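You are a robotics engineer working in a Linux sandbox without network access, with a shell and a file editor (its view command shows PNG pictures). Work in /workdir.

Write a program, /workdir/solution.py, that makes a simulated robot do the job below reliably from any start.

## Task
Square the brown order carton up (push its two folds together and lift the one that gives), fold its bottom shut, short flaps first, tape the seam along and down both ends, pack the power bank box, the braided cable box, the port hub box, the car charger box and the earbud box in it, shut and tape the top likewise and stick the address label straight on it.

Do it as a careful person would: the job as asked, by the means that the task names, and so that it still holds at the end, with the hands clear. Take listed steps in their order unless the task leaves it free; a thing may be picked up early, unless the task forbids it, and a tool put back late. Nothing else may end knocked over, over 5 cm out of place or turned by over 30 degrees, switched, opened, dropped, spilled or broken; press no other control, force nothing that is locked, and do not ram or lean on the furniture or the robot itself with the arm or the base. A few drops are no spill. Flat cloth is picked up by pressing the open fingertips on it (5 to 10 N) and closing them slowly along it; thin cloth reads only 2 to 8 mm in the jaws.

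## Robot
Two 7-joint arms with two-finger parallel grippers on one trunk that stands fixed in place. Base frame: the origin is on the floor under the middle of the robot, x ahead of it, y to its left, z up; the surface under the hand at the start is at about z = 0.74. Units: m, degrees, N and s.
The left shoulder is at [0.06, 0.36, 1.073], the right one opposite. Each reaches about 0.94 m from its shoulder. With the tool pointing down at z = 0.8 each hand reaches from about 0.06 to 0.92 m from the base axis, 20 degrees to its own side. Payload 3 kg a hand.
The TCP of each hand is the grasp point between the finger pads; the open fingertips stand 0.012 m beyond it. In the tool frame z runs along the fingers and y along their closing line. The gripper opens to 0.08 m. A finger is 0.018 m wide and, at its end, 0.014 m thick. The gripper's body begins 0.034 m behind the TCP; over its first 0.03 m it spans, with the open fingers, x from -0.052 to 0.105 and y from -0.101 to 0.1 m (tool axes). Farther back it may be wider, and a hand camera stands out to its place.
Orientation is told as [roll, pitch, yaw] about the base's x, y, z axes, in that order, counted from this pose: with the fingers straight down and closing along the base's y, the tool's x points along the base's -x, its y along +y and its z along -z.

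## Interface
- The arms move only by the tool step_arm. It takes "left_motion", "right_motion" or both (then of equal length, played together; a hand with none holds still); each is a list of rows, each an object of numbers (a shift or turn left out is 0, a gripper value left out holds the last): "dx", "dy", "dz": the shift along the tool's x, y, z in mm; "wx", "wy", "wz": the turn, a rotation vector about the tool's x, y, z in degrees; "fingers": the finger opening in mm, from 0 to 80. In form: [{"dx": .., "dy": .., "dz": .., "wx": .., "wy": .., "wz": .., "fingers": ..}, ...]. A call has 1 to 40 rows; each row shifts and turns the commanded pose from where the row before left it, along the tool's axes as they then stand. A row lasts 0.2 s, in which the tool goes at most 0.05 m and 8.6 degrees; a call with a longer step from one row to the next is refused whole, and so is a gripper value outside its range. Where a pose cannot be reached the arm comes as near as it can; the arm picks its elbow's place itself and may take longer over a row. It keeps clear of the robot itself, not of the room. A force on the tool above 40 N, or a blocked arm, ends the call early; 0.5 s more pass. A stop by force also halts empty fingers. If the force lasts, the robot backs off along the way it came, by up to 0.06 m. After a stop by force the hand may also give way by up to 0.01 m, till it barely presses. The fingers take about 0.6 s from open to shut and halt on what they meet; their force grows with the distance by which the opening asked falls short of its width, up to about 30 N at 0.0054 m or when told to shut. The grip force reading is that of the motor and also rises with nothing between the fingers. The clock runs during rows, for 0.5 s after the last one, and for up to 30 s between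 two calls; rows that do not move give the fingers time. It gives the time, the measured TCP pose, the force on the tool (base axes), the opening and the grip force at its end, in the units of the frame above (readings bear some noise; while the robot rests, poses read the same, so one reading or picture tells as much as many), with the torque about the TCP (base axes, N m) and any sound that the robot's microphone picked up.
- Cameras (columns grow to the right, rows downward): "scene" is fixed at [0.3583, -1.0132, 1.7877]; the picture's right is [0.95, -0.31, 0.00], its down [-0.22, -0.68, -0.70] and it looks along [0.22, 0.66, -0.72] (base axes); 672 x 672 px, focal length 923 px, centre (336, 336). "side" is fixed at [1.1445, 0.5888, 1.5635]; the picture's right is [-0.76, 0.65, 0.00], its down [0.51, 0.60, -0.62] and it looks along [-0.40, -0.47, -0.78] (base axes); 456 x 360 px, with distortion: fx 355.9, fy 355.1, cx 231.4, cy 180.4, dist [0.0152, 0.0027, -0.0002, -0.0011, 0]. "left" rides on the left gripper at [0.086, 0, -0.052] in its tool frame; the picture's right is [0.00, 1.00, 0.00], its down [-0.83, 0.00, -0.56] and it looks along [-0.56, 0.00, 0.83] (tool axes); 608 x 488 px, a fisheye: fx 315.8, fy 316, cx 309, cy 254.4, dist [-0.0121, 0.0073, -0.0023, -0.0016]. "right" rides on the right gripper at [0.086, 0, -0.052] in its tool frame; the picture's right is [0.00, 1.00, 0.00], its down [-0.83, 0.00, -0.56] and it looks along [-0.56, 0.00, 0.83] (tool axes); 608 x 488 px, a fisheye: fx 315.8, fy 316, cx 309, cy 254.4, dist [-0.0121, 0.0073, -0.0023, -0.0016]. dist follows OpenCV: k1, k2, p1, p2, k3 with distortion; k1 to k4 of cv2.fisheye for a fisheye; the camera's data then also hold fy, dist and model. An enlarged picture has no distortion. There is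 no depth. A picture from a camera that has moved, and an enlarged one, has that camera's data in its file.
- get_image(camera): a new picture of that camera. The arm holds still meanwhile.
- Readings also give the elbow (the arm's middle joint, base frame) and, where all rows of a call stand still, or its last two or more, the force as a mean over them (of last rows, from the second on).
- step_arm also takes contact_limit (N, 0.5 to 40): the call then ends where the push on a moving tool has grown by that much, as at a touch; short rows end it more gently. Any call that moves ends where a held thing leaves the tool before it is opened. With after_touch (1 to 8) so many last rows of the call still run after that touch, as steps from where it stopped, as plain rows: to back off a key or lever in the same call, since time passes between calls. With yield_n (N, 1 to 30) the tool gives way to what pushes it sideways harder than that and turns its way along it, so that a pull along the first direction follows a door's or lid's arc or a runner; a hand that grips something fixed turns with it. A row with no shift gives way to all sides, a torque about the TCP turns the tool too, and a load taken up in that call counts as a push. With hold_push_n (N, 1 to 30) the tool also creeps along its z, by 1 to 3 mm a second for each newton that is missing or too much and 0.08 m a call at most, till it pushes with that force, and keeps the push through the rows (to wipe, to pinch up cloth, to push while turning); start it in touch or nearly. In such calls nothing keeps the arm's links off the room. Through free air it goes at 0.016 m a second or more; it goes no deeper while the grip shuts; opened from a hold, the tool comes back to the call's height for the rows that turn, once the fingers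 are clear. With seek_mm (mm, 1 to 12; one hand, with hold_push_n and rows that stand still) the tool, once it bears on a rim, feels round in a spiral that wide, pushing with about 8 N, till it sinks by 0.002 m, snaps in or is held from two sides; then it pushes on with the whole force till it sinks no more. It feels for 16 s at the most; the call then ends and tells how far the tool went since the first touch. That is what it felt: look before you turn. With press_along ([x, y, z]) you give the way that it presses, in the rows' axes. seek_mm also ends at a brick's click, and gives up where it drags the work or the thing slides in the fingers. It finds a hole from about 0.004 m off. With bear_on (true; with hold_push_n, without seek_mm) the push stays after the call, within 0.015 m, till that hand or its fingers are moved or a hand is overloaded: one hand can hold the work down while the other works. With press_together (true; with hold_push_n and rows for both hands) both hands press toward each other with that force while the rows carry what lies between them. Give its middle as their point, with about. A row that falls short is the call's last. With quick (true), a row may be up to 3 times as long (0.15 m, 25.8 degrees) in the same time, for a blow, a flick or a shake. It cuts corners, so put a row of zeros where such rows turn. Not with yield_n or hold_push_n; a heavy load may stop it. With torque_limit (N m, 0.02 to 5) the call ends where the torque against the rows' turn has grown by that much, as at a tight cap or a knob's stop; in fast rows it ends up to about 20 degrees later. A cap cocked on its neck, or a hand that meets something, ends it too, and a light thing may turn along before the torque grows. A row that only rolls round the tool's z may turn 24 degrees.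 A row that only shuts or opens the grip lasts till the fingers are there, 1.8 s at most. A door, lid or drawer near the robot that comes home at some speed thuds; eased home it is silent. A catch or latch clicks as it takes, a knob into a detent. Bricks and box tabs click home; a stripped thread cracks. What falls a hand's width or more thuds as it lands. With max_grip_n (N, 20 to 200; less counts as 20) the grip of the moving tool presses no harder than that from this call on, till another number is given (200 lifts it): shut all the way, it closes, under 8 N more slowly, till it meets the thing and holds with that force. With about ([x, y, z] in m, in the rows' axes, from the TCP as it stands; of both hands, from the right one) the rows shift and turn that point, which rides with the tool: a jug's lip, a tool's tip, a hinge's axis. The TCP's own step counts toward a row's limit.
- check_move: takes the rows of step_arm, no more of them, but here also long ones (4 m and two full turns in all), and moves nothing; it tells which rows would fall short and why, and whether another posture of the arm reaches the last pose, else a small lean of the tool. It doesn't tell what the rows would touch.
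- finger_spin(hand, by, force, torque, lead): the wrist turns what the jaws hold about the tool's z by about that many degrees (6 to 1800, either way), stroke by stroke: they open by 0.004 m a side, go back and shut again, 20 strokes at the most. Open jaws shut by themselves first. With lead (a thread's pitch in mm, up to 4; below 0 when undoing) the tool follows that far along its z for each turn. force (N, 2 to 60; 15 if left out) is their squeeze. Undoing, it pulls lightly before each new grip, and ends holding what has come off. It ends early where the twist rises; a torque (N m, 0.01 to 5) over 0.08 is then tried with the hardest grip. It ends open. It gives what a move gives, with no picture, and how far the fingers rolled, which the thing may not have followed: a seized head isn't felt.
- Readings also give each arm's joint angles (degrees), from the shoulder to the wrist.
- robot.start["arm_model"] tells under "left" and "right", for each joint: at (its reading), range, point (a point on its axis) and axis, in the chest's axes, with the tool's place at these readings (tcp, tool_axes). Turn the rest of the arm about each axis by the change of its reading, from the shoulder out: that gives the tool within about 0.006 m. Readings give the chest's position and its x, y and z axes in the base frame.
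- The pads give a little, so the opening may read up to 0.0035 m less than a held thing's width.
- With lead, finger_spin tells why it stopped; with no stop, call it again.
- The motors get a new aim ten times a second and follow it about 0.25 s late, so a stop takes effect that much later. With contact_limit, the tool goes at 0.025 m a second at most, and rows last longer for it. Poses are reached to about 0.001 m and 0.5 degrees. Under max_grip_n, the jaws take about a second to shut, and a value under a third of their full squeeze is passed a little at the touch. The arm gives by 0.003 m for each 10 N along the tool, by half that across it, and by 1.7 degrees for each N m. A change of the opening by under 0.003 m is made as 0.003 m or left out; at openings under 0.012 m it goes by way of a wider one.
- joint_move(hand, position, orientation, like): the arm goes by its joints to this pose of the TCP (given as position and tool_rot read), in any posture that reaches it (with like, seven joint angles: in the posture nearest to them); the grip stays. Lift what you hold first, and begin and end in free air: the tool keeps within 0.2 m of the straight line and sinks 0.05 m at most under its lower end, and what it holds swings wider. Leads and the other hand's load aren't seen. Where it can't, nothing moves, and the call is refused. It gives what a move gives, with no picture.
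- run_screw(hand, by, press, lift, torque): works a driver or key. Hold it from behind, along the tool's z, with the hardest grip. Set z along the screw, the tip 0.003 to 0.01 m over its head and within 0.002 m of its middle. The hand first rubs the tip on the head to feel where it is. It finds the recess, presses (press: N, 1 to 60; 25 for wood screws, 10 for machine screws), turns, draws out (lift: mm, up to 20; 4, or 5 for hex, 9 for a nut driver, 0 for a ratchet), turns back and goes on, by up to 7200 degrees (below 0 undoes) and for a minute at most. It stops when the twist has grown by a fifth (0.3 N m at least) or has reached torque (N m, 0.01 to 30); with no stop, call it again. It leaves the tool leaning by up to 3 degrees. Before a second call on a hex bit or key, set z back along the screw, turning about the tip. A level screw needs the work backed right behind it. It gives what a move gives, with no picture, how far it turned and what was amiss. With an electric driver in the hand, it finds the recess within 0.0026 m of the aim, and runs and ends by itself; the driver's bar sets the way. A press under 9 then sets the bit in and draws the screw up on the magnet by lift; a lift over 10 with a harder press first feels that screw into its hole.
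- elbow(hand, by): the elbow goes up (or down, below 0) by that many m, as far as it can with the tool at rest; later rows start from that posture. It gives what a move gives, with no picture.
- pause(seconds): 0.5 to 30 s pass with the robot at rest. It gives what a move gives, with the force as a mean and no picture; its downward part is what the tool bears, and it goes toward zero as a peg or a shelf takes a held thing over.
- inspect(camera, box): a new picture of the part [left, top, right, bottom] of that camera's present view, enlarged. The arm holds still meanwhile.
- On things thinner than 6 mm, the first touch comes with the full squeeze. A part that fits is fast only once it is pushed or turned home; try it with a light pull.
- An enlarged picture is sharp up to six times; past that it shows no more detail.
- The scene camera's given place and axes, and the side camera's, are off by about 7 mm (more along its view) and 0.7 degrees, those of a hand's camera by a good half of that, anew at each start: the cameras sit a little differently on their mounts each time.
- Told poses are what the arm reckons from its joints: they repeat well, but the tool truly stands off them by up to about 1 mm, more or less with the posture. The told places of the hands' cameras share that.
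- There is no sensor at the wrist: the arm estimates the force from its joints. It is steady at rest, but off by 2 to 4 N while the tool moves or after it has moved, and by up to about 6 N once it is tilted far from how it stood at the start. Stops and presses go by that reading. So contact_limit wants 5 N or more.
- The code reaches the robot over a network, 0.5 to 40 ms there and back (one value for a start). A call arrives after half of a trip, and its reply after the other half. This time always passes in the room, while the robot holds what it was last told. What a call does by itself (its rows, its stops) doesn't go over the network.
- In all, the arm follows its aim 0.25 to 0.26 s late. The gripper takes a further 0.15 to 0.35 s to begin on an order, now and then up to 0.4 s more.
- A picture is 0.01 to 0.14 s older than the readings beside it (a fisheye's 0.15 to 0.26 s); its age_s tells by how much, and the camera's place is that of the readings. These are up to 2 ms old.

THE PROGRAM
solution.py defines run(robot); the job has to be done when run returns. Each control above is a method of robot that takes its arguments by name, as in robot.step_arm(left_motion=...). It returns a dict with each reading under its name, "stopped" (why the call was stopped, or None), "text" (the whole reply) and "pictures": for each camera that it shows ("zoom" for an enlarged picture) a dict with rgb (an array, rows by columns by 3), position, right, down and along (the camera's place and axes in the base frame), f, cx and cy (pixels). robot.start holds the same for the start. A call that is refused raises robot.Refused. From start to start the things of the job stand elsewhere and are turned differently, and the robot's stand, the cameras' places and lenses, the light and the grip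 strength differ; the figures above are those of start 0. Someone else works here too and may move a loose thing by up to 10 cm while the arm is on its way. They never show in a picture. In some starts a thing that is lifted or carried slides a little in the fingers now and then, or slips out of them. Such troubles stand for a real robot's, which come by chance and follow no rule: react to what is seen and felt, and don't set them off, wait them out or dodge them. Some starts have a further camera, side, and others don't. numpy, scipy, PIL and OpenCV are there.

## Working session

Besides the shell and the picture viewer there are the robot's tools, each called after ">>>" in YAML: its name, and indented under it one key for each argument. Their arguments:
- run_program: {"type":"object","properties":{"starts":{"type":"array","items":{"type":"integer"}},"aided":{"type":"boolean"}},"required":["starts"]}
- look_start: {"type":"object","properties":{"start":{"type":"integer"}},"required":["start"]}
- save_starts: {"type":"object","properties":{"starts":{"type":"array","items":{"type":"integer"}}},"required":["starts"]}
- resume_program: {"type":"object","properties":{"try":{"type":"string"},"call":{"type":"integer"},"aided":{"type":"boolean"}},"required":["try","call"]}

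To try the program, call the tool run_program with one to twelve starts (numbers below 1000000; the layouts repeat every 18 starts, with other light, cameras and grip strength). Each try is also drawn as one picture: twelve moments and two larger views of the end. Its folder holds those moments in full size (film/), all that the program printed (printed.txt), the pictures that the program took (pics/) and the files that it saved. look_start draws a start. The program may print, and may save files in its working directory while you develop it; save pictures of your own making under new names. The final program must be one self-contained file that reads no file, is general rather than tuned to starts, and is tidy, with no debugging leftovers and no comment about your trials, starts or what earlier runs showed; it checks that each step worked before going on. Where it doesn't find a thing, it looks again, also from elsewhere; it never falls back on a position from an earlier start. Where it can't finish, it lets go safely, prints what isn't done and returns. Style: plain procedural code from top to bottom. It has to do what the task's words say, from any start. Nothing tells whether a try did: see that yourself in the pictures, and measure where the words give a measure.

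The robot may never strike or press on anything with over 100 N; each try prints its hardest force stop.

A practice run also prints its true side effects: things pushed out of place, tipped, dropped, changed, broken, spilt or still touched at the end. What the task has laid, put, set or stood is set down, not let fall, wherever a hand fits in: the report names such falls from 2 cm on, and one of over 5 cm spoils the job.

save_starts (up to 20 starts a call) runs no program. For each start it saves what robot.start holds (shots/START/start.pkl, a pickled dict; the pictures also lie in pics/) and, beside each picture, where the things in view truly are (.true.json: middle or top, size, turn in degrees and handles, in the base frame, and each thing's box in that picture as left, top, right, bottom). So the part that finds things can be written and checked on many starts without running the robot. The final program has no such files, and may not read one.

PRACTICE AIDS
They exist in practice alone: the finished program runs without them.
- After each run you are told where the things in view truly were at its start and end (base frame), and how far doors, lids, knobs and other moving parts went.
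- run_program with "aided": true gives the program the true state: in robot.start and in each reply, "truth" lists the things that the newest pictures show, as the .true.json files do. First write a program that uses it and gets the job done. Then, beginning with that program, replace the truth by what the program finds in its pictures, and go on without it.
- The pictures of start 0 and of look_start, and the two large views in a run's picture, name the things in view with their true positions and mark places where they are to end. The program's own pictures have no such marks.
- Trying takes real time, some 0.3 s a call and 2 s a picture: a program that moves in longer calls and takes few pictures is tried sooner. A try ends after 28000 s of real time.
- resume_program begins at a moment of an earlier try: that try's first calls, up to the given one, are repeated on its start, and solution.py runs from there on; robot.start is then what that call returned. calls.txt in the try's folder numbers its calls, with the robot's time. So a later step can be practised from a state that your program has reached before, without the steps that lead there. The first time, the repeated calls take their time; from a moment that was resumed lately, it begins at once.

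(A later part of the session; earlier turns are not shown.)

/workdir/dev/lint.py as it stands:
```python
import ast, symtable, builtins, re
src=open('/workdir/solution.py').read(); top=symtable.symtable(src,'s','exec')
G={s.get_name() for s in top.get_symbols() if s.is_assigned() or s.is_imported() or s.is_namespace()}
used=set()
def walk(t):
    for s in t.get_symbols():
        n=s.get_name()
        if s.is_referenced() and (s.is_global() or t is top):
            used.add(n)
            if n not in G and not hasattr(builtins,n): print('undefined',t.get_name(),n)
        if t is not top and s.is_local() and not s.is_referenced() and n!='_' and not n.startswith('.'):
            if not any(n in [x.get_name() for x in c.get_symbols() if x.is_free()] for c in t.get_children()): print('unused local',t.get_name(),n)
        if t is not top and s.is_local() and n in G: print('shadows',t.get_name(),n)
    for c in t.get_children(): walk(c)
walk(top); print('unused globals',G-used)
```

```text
truly, at the start (base frame, m): brown order carton middle [0.66, 0.099, 0.742], turned -83.0 degrees; power bank box middle [0.847, 0.271, 0.758], turned -6.0 degrees; brown order carton inside top [0.616, 0.093, 0.833], turned -83.0 degrees; braided cable box middle [0.836, 0.417, 0.753], turned 19.0 degrees; port hub box middle [0.898, -0.252, 0.754], turned 18.0 degrees; car charger box middle [0.62, 0.391, 0.758], turned -16.0 degrees; earbud box middle [0.657, 0.294, 0.759], turned 16.0 degrees; address label middle [0.938, -0.393, 0.815], turned -76.0 degrees; brown order carton back bottom flap middle [0.588, -0.092, 0.752], turned to 0.0 degrees (shut 90.0, open 0.0); brown order carton right bottom flap middle [0.597, -0.131, 0.745], turned to -0.0 degrees (shut 90.0, open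 0.0); brown order carton back wall middle [0.684, -0.079, 0.752], turned to 178.0 degrees (shut 90.0, open 0.0); brown order carton right wall middle [0.689, -0.119, 0.745], turned to 2.0 degrees (shut 90.0, open 0.0); brown order carton front bottom flap middle [0.565, 0.087, 0.742], turned to 0.0 degrees (shut 90.0, open 0.0); brown order carton left bottom flap middle [0.564, 0.127, 0.749], turned to 0.0 degrees (shut 90.0, open 0.0); brown order carton back top flap middle [0.779, -0.067, 0.752], turned to 0.0 degrees (shut 90.0, open 0.0); brown order carton right top flap middle [0.781, -0.107, 0.745], turned to -0.0 degrees (shut 90.0, open 0.0)
truly, at the end (base frame, m): brown order carton middle [0.63, -0.121, 0.792], turned 150.0 degrees; power bank box middle [0.586, 0.001, 0.765], turned 60.0 degrees; brown order carton inside top [0.676, -0.042, 0.748], turned 150.0 degrees; braided cable box middle [0.76, -0.104, 0.76], turned 61.0 degrees; port hub box middle [0.722, -0.067, 0.761], turned -119.0 degrees; car charger box middle [0.655, -0.041, 0.761], turned 61.0 degrees; earbud box middle [0.659, -0.045, 0.798], turned 60.0 degrees; address label middle [0.7, -0.002, 0.845], turned -120.0 degrees; brown order carton front top flap middle [0.653, -0.082, 0.843], turned to 90.0 degrees (shut 90.0, open 0.0); brown order carton left top flap middle [0.749, -0.085, 0.839], turned to 89.7 degrees (shut 90.0, open 0.0); red tape gun middle [0.652, -0.457, 0.769], turned 89.0 degrees; brown order carton right top flap middle [0.601, 0.003, 0.839], turned to 89.7 degrees (shut 90.0, open 0.0); brown order carton back top flap middle [0.696, 0.0, 0.843], turned to 90.0 degrees (shut 90.0, open 0.0); brown order carton left wall middle [0.789, -0.107, 0.792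], turned to 88.6 degrees (shut 90.0, open 0.0)
truly, parts that move: brown order carton back bottom flap turns from 90 (shut) to 0 (open) degrees: 0 at the start, -71.9 to 90.3 on the way, 90 at the end; brown order carton right bottom flap turns from 90 (shut) to 0 (open) degrees: -0 at the start, -2 to 102.2 on the way, 89.7 at the end; brown order carton back wall turns from 90 (shut) to 0 (open) degrees: 178 at the start, 47.1 to 178 on the way, 91.4 at the end; brown order carton right wall turns from 90 (shut) to 0 (open) degrees: 2 at the start, 2 to 132.9 on the way, 88.6 at the end; brown order carton front bottom flap turns from 90 (shut) to 0 (open) degrees: 0 at the start, -71.9 to 90.3 on the way, 90 at the end; brown order carton left bottom flap turns from 90 (shut) to 0 (open) degrees: 0 at the start, 0 to 103.6 on the way, 89.7 at the end; brown order carton back top flap turns from 90 (shut) to 0 (open) degrees: 0 at the start, -71.3 to 90.3 on the way, 90 at the end; brown order carton right top flap turns from 90 (shut) to 0 (open) degrees: -0 at the start, -72.4 to 100.5 on the way, 89.7 at the end
The carton is packed, taped and labelled.

start 82: the program ran to its end; ended at 1341 s after 769 calls; force stops 0; side effects: none; picture: runs/115_start82/film.png
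truly, at the start (base frame, m): brown order carton middle [0.692, 0.07, 0.742], turned -98.0 degrees; power bank box middle [0.83, 0.278, 0.758], turned 3.0 degrees; brown order carton inside top [0.648, 0.075, 0.833], turned -98.0 degrees; braided cable box middle [0.865, 0.368, 0.753], turned 5.0 degrees; port hub box middle [0.883, -0.16, 0.754], turned -7.0 degrees; car charger box middle [0.693, 0.39, 0.758], turned 9.0 degrees; earbud box middle [0.686, 0.273, 0.759], turned -19.0 degrees; address label middle [0.797, -0.447, 0.815], turned -111.0 degrees; brown order carton right wall middle [0.663, -0.149, 0.745], turned to 2.0 degrees (shut 90.0, open 0.0); brown order carton back wall middle [0.668, -0.109, 0.752], turned to 178.0 degrees (shut 90.0, open 0.0); brown order carton right top flap middle [0.755, -0.161, 0.745], turned to -0.0 degrees (shut 90.0, open 0.0); brown order carton right bottom flap middle [0.571, -0.136, 0.745], turned to -0.0 degrees (shut 90.0, open 0.0); brown order carton back top flap middle [0.764, -0.122, 0.752], turned to 0.0 degrees (shut 90.0, open 0.0); brown order carton back bottom flap middle [0.573, -0.096, 0.752], turned to 0.0 degrees (shut 90.0, open 0.0); red tape gun middle [0.665, -0.444, 0.769], turned 89.0 degrees; brown order carton left bottom flap middle [0.606, 0.122, 0.749], turned to 0.0 degrees (shut 90.0, open 0.0)
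truly, at the end (base frame, m): brown order carton middle [0.632, -0.125, 0.792], turned 151.0 degrees; power bank box middle [0.583, -0.01, 0.765], turned 66.0 degrees; brown order carton inside top [0.677, -0.045, 0.748], turned 151.0 degrees; braided cable box middle [0.757, -0.109, 0.76], turned 61.0 degrees; port hub box middle [0.72, -0.07, 0.761], turned -119.0 degrees; car charger box middle [0.653, -0.046, 0.761], turned 62.0 degrees; earbud box middle [0.655, -0.046, 0.798], turned 61.0 degrees; address label middle [0.695, -0.004, 0.846], turned -120.0 degrees; brown order carton front top flap middle [0.655, -0.085, 0.843], turned to 90.0 degrees (shut 90.0, open 0.0); brown order carton left top flap middle [0.749, -0.087, 0.839], turned to 89.7 degrees (shut 90.0, open 0.0); red tape gun middle [0.664, -0.444, 0.769], turned 91.0 degrees; brown order carton right top flap middle [0.6, 0.0, 0.839], turned to 89.7 degrees (shut 90.0, open 0.0); brown order carton back top flap middle [0.695, -0.002, 0.843], turned to 90.0 degrees (shut 90.0, open 0.0); brown order carton left wall middle [0.79, -0.108, 0.792], turned to 88.0 degrees (shut 90.0, open 0.0)
truly, parts that move: brown order carton right wall turns from 90 (shut) to 0 (open) degrees: 2 at the start, 2 to 131.9 on the way, 88 at the end; brown order carton back wall turns from 90 (shut) to 0 (open) degrees: 178 at the start, 48.1 to 178 on the way, 92 at the end; brown order carton right top flap turns from 90 (shut) to 0 (open) degrees: -0 at the start, -74 to 100.7 on the way, 89.7 at the end; brown order carton right bottom flap turns from 90 (shut) to 0 (open) degrees: -0 at the start, -0.7 to 100.9 on the way, 89.7 at the end; brown order carton back top flap turns from 90 (shut) to 0 (open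) degrees: 0 at the start, -71.8 to 90.3 on the way, 90 at the end; brown order carton back bottom flap turns from 90 (shut) to 0 (open) degrees: 0 at the start, -71.5 to 90.3 on the way, 90 at the end; brown order carton left bottom flap turns from 90 (shut) to 0 (open) degrees: 0 at the start, 0 to 104.2 on the way, 89.7 at the end; brown order carton left wall turns from 90 (shut) to 0 (open) degrees: 2 at the start, 2 to 131.9 on the way, 88 at the end
The carton is packed, taped and labelled.

start 65: the program ran to its end; ended at 1200 s after 668 calls; force stops 0; side effects: none; picture: runs/115_start65/film.png
truly, at the start (base frame, m): brown order carton middle [0.73, 0.09, 0.742], turned -90.0 degrees; power bank box middle [0.825, 0.285, 0.758], turned 1.0 degrees; brown order carton inside top [0.685, 0.09, 0.833], turned -90.0 degrees; braided cable box middle [0.83, 0.372, 0.753], turned -1.0 degrees; port hub box middle [0.81, -0.28, 0.754], turned 1.0 degrees; car charger box middle [0.68, 0.372, 0.758], turned -2.0 degrees; earbud box middle [0.685, 0.285, 0.759], turned 2.0 degrees; address label middle [0.815, -0.405, 0.815], turned -90.0 degrees; brown order carton back bottom flap middle [0.634, -0.09, 0.752], turned to 0.0 degrees (shut 90.0, open 0.0); brown order carton right bottom flap middle [0.638, -0.13, 0.745], turned to -0.0 degrees (shut 90.0, open 0.0); brown order carton back wall middle [0.73, -0.09, 0.752], turned to 178.0 degrees (shut 90.0, open 0.0); red tape gun middle [0.646, -0.417, 0.769], turned 92.0 degrees; brown order carton front bottom flap middle [0.634, 0.09, 0.742], turned to 0.0 degrees (shut 90.0, open 0.0); brown order carton back top flap middle [0.826, -0.09, 0.752], turned to 0.0 degrees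 (shut 90.0, open 0.0); brown order carton left bottom flap middle [0.638, 0.13, 0.749], turned to 0.0 degrees (shut 90.0, open 0.0); brown order carton left wall middle [0.73, 0.13, 0.749], turned to 2.0 degrees (shut 90.0, open 0.0)
truly, at the end (base frame, m): brown order carton middle [0.629, -0.125, 0.792], turned 151.0 degrees; power bank box middle [0.58, -0.006, 0.765], turned 64.0 degrees; brown order carton inside top [0.673, -0.045, 0.748], turned 151.0 degrees; braided cable box middle [0.758, -0.101, 0.76], turned 61.0 degrees; port hub box middle [0.722, -0.057, 0.761], turned -116.0 degrees; car charger box middle [0.652, -0.043, 0.761], turned 62.0 degrees; earbud box middle [0.655, -0.043, 0.798], turned 61.0 degrees; address label middle [0.694, -0.007, 0.845], turned -120.0 degrees; brown order carton front top flap middle [0.651, -0.085, 0.843], turned to 90.0 degrees (shut 90.0, open 0.0); brown order carton left top flap middle [0.746, -0.087, 0.839], turned to 89.7 degrees (shut 90.0, open 0.0); red tape gun middle [0.645, -0.417, 0.769], turned 92.0 degrees; brown order carton right top flap middle [0.597, -0.001, 0.839], turned to 89.7 degrees (shut 90.0, open 0.0); brown order carton back top flap middle [0.692, -0.003, 0.843], turned to 90.0 degrees (shut 90.0, open 0.0); brown order carton left wall middle [0.787, -0.108, 0.792], turned to 88.5 degrees (shut 90.0, open 0.0)
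truly, parts that move: brown order carton back bottom flap turns from 90 (shut) to 0 (open) degrees: 0 at the start, -71.3 to 90.3 on the way, 90 at the end; brown order carton right bottom flap turns from 90 (shut) to 0 (open) degrees: -0 at the start, -0 to 100.3 on the way, 89.7 at the end; brown order carton back wall turns from 90 (shut) to 0 (open) degrees: 178 at the start, 47.7 to 178 on the way, 91.5 at the end; brown order carton front bottom flap turns from 90 (shut) to 0 (open) degrees: 0 at the start, -71.4 to 90.3 on the way, 90 at the end; brown order carton back top flap turns from 90 (shut) to 0 (open) degrees: 0 at the start, -70.2 to 90.3 on the way, 90 at the end; brown order carton left bottom flap turns from 90 (shut) to 0 (open) degrees: 0 at the start, 0 to 103.8 on the way, 89.7 at the end; brown order carton left wall turns from 90 (shut) to 0 (open) degrees: 2 at the start, 2 to 132.3 on the way, 88.5 at the end; brown order carton right wall turns from 90 (shut) to 0 (open) degrees: 2 at the start, 2 to 132.3 on the way, 88.5 at the end
The carton is packed, taped and labelled.
```

```bash
cd /workdir && ls runs | tail -30 && grep -E 'FAILED|slid|handle' runs/115_start*/log.txt | cut -c1-220 | head -60
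```

```text
108_start62
109_start62
110_start39
110_start40
110_start41
110_start42
110_start43
110_start47
110_start54
110_start55
110_start56
110_start63
110_start64
110_start80
111_start64
112_start64
113_start64
114_start64
115_start57
115_start58
115_start59
115_start60
115_start65
115_start72
115_start73
115_start74
115_start79
115_start81
115_start82
115_start98
runs/115_start57/log.txt:#132 slide_gun:936 t270 L(-2,1,19)w78.9 R(0,2,0)w44.9 [ 0.651 -0.517  0.829] q[-6, 31, -8, 113, 7, 35, -110] 
runs/115_start57/log.txt:#133 slide_gun:938 t272 L(-2,1,19)w78.9 R(-1,2,2)w44.9 [ 0.652 -0.516  0.787] q[-7, 36, -7, 112, 8, 31, -110] 
runs/115_start57/log.txt:#135 slide_gun:940 t276 L(-2,1,19)w78.9 R(1,4,4)w21.9 [ 0.621 -0.562  0.787] q[-11, 34, -7, 115, 8, 30, -115] 
runs/115_start57/log.txt:#136 slide_gun:941 t277 L(-2,1,19)w78.9 R(1,3,1)w44.9 [ 0.621 -0.562  0.787] q[-12, 34, -7, 115, 8, 30, -115] 
runs/115_start57/log.txt:#137 slide_gun:942 t278 L(-2,1,19)w78.9 R(1,1,-1)w44.9 [ 0.621 -0.562  0.887] q[-9, 22, -11, 117, 6, 40, -114] 
runs/115_start57/log.txt:> 145 handle [0.863 0.249] [0.7, 0.7] 24 None
runs/115_start57/log.txt:> 150 handle [-1.06  -0.271] [0.75, 0.75] 24 None
runs/115_start57/log.txt:> 150 slid -0.0019 -0.5205
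runs/115_start57/log.txt:> 158 handle [0.974 1.061] [0.75, 0.75] 24 None
runs/115_start57/log.txt:> 158 slid 0.0001 0.8121
runs/115_start57/log.txt:#207 slide_gun:936 t410 R(1,3,1)w45.0 [ 0.618 -0.562  0.827] q[-14, 29, -5, 117, 4, 33, -112] 
runs/115_start57/log.txt:#208 slide_gun:938 t412 R(1,1,0)w45.0 [ 0.619 -0.563  0.786] q[-14, 34, -5, 116, 6, 30, -114] 
runs/115_start57/log.txt:#210 slide_gun:940 t416 R(-1,2,1)w21.9 [ 0.651 -0.516  0.786] q[-10, 36, -4, 112, 5, 31, -108] 
runs/115_start57/log.txt:#211 slide_gun:941 t417 R(-1,2,1)w44.9 [ 0.651 -0.516  0.786] q[-10, 36, -4, 112, 5, 31, -108] 
runs/115_start57/log.txt:#212 slide_gun:942 t418 R(1,2,-1)w44.9 [ 0.651 -0.516  0.887] q[-9, 24, -5, 113, 3, 42, -107] 
runs/115_start57/log.txt:#475 slide_carton:1458 t853 L(-0,-0,0)w80.0 [0.492 0.042 0.978] q[2, 5, 33, 127, -4, 47, -51] R(0,1,2)w80.0 [ 0.797 -0.02   0.98 ] q[18, 44, 5, 72, 16, 45, -76] 
runs/115_start57/log.txt:#476 slide_carton:1459 t856 L(-0,-1,-0)w80.0 [0.492 0.043 0.894] q[2, 16, 33, 129, -14, 37, -44] R(1,2,2)w80.0 [ 0.797 -0.02   0.909] q[18, 49, 6, 73, 16, 38, -78] 
runs/115_start57/log.txt:#477 slide_carton:1460 t857 L(-0,-1,0)w80.0 [0.52  0.043 0.909] q[1, 17, 33, 125, -14, 40, -46] R(2,2,2)w80.0 [ 0.77  -0.02   0.909] q[18, 44, 7, 82, 17, 34, -79] 
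runs/115_start57/log.txt:#478 slide_carton:1461 t859 L(1,2,-0)w3.5 [0.52  0.044 0.91 ] q[1, 17, 32, 125, -14, 40, -45] R(2,1,4)w4.0 [ 0.771 -0.02   0.91 ] q[17, 44, 7, 82, 17, 34, -79] 
runs/115_start57/log.txt:#479 slide_carton:1462 t862 L(0,4,-3)w3.4 [0.566 0.04  0.91 ] q[-1, 24, 35, 115, -20, 45, -73] R(-1,-3,1)w4.0 [ 0.752 -0.14   0.911] q[21, 33, -3, 103, 21, 20, -60] 
runs/115_start57/log.txt:#480 slide_carton:1463 t865 L(-0,1,-0)w60.1 [0.566 0.04  0.91 ] q[-1, 24, 35, 116, -20, 44, -73] R(2,2,0)w29.9 [ 0.752 -0.139  0.912] q[22, 33, -4, 103, 21, 19, -59] 
runs/115_start57/log.txt:#481 slide_carton:1464 t866 L(2,-0,-1)w60.1 [0.566 0.039 0.982] q[-3, 17, 38, 113, -13, 52, -78] R(2,2,-0)w29.9 [ 0.753 -0.139  0.981] q[23, 26, -6, 103, 18, 27, -55] 
runs/115_start57/log.txt:#538 slide_gun:936 t982 L(-3,3,21)w78.7 R(-0,3,0)w45.0 [ 0.65  -0.515  0.828] q[6, 33, -21, 113, 18, 37, -117] 
runs/115_start57/log.txt:#539 slide_gun:938 t985 L(-2,2,20)w78.7 R(2,2,1)w45.0 [ 0.651 -0.516  0.786] q[3, 38, -18, 111, 21, 33, -119] 
runs/115_start57/log.txt:#541 slide_gun:940 t989 L(-2,2,20)w78.7 R(1,3,-1)w21.9 [ 0.616 -0.568  0.785] q[-1, 36, -18, 115, 21, 31, -125] 
runs/115_start57/log.txt:#542 slide_gun:941 t990 L(-2,2,20)w78.7 R(1,4,-1)w44.9 [ 0.615 -0.568  0.786] q[-1, 36, -18, 115, 21, 31, -125] 
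runs/115_start57/log.txt:#543 slide_gun:942 t991 L(-0,3,20)w78.7 R(-0,1,-0)w44.9 [ 0.616 -0.569  0.885] q[3, 24, -24, 117, 15, 41, -121] 
runs/115_start57/log.txt:> 551 handle [ 0.241 -0.182] [0.71, 0.71] 24 None
runs/115_start57/log.txt:> 556 handle [-1.142  0.037] [0.74, 0.74] 24 None
runs/115_start57/log.txt:> 556 slid -0.0014 0.2191
runs/115_start57/log.txt:> 564 handle [-0.001  0.49 ] [0.76, 0.76] 24 None
runs/115_start57/log.txt:> 564 slid -0.0002 0.6728
runs/115_start57/log.txt:#611 slide_gun:936 t1120 R(0,4,2)w45.0 [ 0.612 -0.567  0.826] q[-13, 28, -7, 118, 6, 33, -115] 
runs/115_start57/log.txt:#612 slide_gun:938 t1122 R(1,1,1)w45.0 [ 0.612 -0.567  0.787] q[-12, 34, -7, 117, 8, 29, -117] 
runs/115_start57/log.txt:#614 slide_gun:940 t1125 R(0,0,3)w21.9 [ 0.65  -0.515  0.787] q[-7, 36, -6, 112, 7, 31, -110] 
runs/115_start57/log.txt:#615 slide_gun:941 t1126 R(0,1,2)w44.9 [ 0.65  -0.515  0.787] q[-7, 36, -7, 112, 7, 31, -110] 
runs/115_start57/log.txt:#616 slide_gun:942 t1128 R(1,1,1)w44.9 [ 0.651 -0.515  0.885] q[-6, 24, -8, 113, 5, 41, -108] 
runs/115_start58/log.txt:> 136 handle [1.744 0.117] [0.89, 0.89] 42 None
runs/115_start58/log.txt:> 141 handle [ 2.413 -0.766] [0.91, 0.9] 42 None
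runs/115_start58/log.txt:> 141 slid 0.0007 -0.8829
runs/115_start58/log.txt:> 149 handle [4.282 2.048] [0.91, 0.91] 42 None
runs/115_start58/log.txt:> 149 slid 0.0025 1.9313
runs/115_start58/log.txt:> 390 FAILED the fingers missed the car charger box
runs/115_start58/log.txt:> 444 FAILED a move fell short (stopped in row 3 (left hand): the held thing left the tool; the commanded pose is now the measured one)
runs/115_start58/log.txt:#503 slide_carton:1458 t873 L(-1,0,1)w80.0 [0.494 0.041 0.98 ] q[23, 4, 13, 127, -1, 48, -52] R(1,1,-0)w80.0 [ 0.797 -0.018  0.979] q[17, 45, 8, 71, 13, 45, -76] 
runs/115_start58/log.txt:#504 slide_carton:1459 t875 L(-2,2,3)w80.0 [0.494 0.041 0.894] q[23, 14, 12, 129, -4, 36, -49] R(1,-1,0)w80.0 [ 0.797 -0.018  0.909] q[16, 50, 9, 72, 14, 39, -78] 
runs/115_start58/log.txt:#505 slide_carton:1460 t876 L(-0,0,-1)w80.0 [0.521 0.042 0.91 ] q[22, 15, 12, 125, -4, 40, -51] R(0,-0,0)w80.0 [ 0.77  -0.018  0.908] q[16, 45, 10, 82, 15, 34, -79] 
runs/115_start58/log.txt:#506 slide_carton:1461 t878 L(-2,4,2)w3.2 [0.52  0.042 0.91 ] q[22, 15, 12, 124, -4, 40, -51] R(3,-2,-0)w3.2 [ 0.77  -0.019  0.91 ] q[16, 45, 10, 81, 14, 35, -80] 
runs/115_start58/log.txt:#507 slide_carton:1462 t881 L(-2,3,-2)w3.2 [0.568 0.039 0.91 ] q[17, 21, 15, 115, -8, 43, -82] R(2,-1,-3)w3.2 [ 0.753 -0.141  0.911] q[19, 33, -1, 103, 19, 20, -59] 
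runs/115_start58/log.txt:#508 slide_carton:1463 t882 L(-2,1,-1)w60.0 [0.568 0.038 0.912] q[17, 21, 15, 115, -7, 43, -81] R(2,2,-0)w30.4 [ 0.753 -0.139  0.912] q[20, 33, -2, 103, 19, 20, -58] 
runs/115_start58/log.txt:#509 slide_carton:1464 t884 L(-1,0,-1)w60.0 [0.568 0.038 0.982] q[16, 14, 16, 113, -5, 52, -83] R(1,0,0)w30.4 [ 0.753 -0.139  0.981] q[21, 27, -4, 102, 16, 27, -55] 
runs/115_start58/log.txt:> 567 handle [2.364 0.205] [0.9, 0.9] 41 None
runs/115_start58/log.txt:> 572 handle [ 3.581 -0.381] [0.93, 0.93] 42 None
runs/115_start58/log.txt:> 572 slid 0.0012 -0.5856
runs/115_start58/log.txt:> 580 handle [4.796 2.745] [0.91, 0.91] 42 None
runs/115_start58/log.txt:> 580 slid 0.0024 2.5402
runs/115_start59/log.txt:> 146 handle [1.599 0.228] [0.89, 0.89] 43 None
runs/115_start59/log.txt:> 151 handle [ 3.298 -0.521] [0.86, 0.86] 43 None
runs/115_start59/log.txt:> 151 slid 0.0017 -0.7488
runs/115_start59/log.txt:> 159 handle [3.105 2.954] [0.89, 0.89] 43 None
```

```bash
cd /workdir && cat dev/final.sh && cat dev/proof.py && wc -l src/*.py
```

```text
cd /workdir; cat src/*.py | grep -v 'state\["fits"\] =\|state\["dev"\](' > solution.py; python3 dev/lint.py; python3 -c "import ast;ast.parse(open('solution.py').read())"
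# usage: proof.py out run...: per run, both taped ends of the bottom and of the top, and the label
import sys,glob,json,cv2,numpy as np
rows=[]
for run in sys.argv[2:]:
    P=[]
    for f in sorted(glob.glob(f'/workdir/runs/{run}/pics/*.png'),key=lambda f:int(f.split('/')[-1].split('_')[0])):
        h=f[:-4].split('_')[-1]
        if h in('left','right'): P.append((h,f,json.load(open(f[:-4]+'.json'))))
    ends=[i for i,(h,f,c) in enumerate(P) if h=='left' and c['position'][0]<.5 and abs(c['position'][1]-.13)<.06 and i+1<len(P) and P[i+1][2]['position'][0]>.8]
    bot=[i for i in ends if P[i][2]['position'][2]>1.06][-1:]; top=[i for i in ends if P[i][2]['position'][2]<=1.06][-1:]
    ims=[]
    for grp in(bot,top):
        for k in(0,1):
            ims.append(cv2.imread(P[grp[0]+k][1])[110:380,140:480] if grp else np.zeros((270,340,3),np.uint8))
    ims.append(cv2.imread([p for p in P if p[0]=='right'][-1][1])[50:380,100:515])
    ims=[cv2.resize(np.uint8(255*(im/255.)**.7),(220,175),interpolation=cv2.INTER_AREA) for im in ims]
    row=np.hstack(ims); cv2.putText(row,run.split('_')[1],(2,12),0,.45,(0,255,255),1); rows.append(row)
cv2.imwrite(sys.argv[1],np.vstack(rows))
  248 src/a_motion.py
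  312 src/b_vision.py
  312 src/c_carton.py
  290 src/d_tape.py
  310 src/e_pack.py
   84 src/f_label.py
   21 src/g_run.py
 1577 total
```

```bash
cd /workdir && grep -hE '^> .*FAILED' runs/115_start*/log.txt | cut -c1-200; for s in 57 58 59 60 65 72 73 74 79 81 82 98; do echo -n "$s: "; grep -E '^> .* slid ' runs/115_start$s/log.txt | awk '{printf "%s/%s ", $4,$5}'; echo; done; python3 dev/proof.py v/a.png 115_start72 115_start73 115_start74 115_start57 115_start58 115_start59; python3 dev/proof.py v/b.png 115_start60 115_start79 115_start98 115_start81 115_start82 115_start65
```

```text
> 390 FAILED the fingers missed the car charger box
> 444 FAILED a move fell short (stopped in row 3 (left hand): the held thing left the tool; the commanded pose is now the measured one)
> 417 FAILED the left hand met nothing where it should press
> 304 FAILED a move fell short (stopped in row 4 (left hand): the held thing left the tool; the commanded pose is now the measured one)
> 304 FAILED a move fell short (stopped in row 7 (left hand): the held thing left the tool; the commanded pose is now the measured one)
> 327 FAILED a move fell short (stopped in row 6 (left hand): the held thing left the tool; the commanded pose is now the measured one)
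57: -0.0019/-0.5205 0.0001/0.8121 -0.0014/0.2191 -0.0002/0.6728 
58: 0.0007/-0.8829 0.0025/1.9313 0.0012/-0.5856 0.0024/2.5402 
59: 0.0017/-0.7488 0.0015/2.7262 0.0023/-0.6939 0.0022/4.1506 
60: 0.001/-0.7191 0.0045/1.6792 0.0018/-0.3178 0.0025/1.4133 
65: 0.0026/0.2378 0.0031/4.1254 0.0031/0.4447 0.0029/5.2116 
72: 0.0018/-0.3095 0.0011/5.586 0.0013/0.2795 0.0021/8.2549 
73: 0.003/0.0437 0.0036/1.1573 0.0031/0.0182 0.0039/1.6562 
74: 0.002/-0.9339 0.0017/2.1596 0.0018/-0.8656 0.0026/5.7069 
79: -0.0012/4.1102 -0.0006/3.8699 -0.0009/-0.2649 -0.0006/0.8032 
81: 0.0012/0.0869 0.0017/0.6775 0.0009/-0.1686 0.0016/0.6184 
82: -0.0001/-0.0029 0.0007/0.1181 -0.0002/2.508 -0.0002/3.0722 
98: 0.0006/0.2438 0.0015/0.5188 0.0004/-0.1825 0.0006/1.8631 
```

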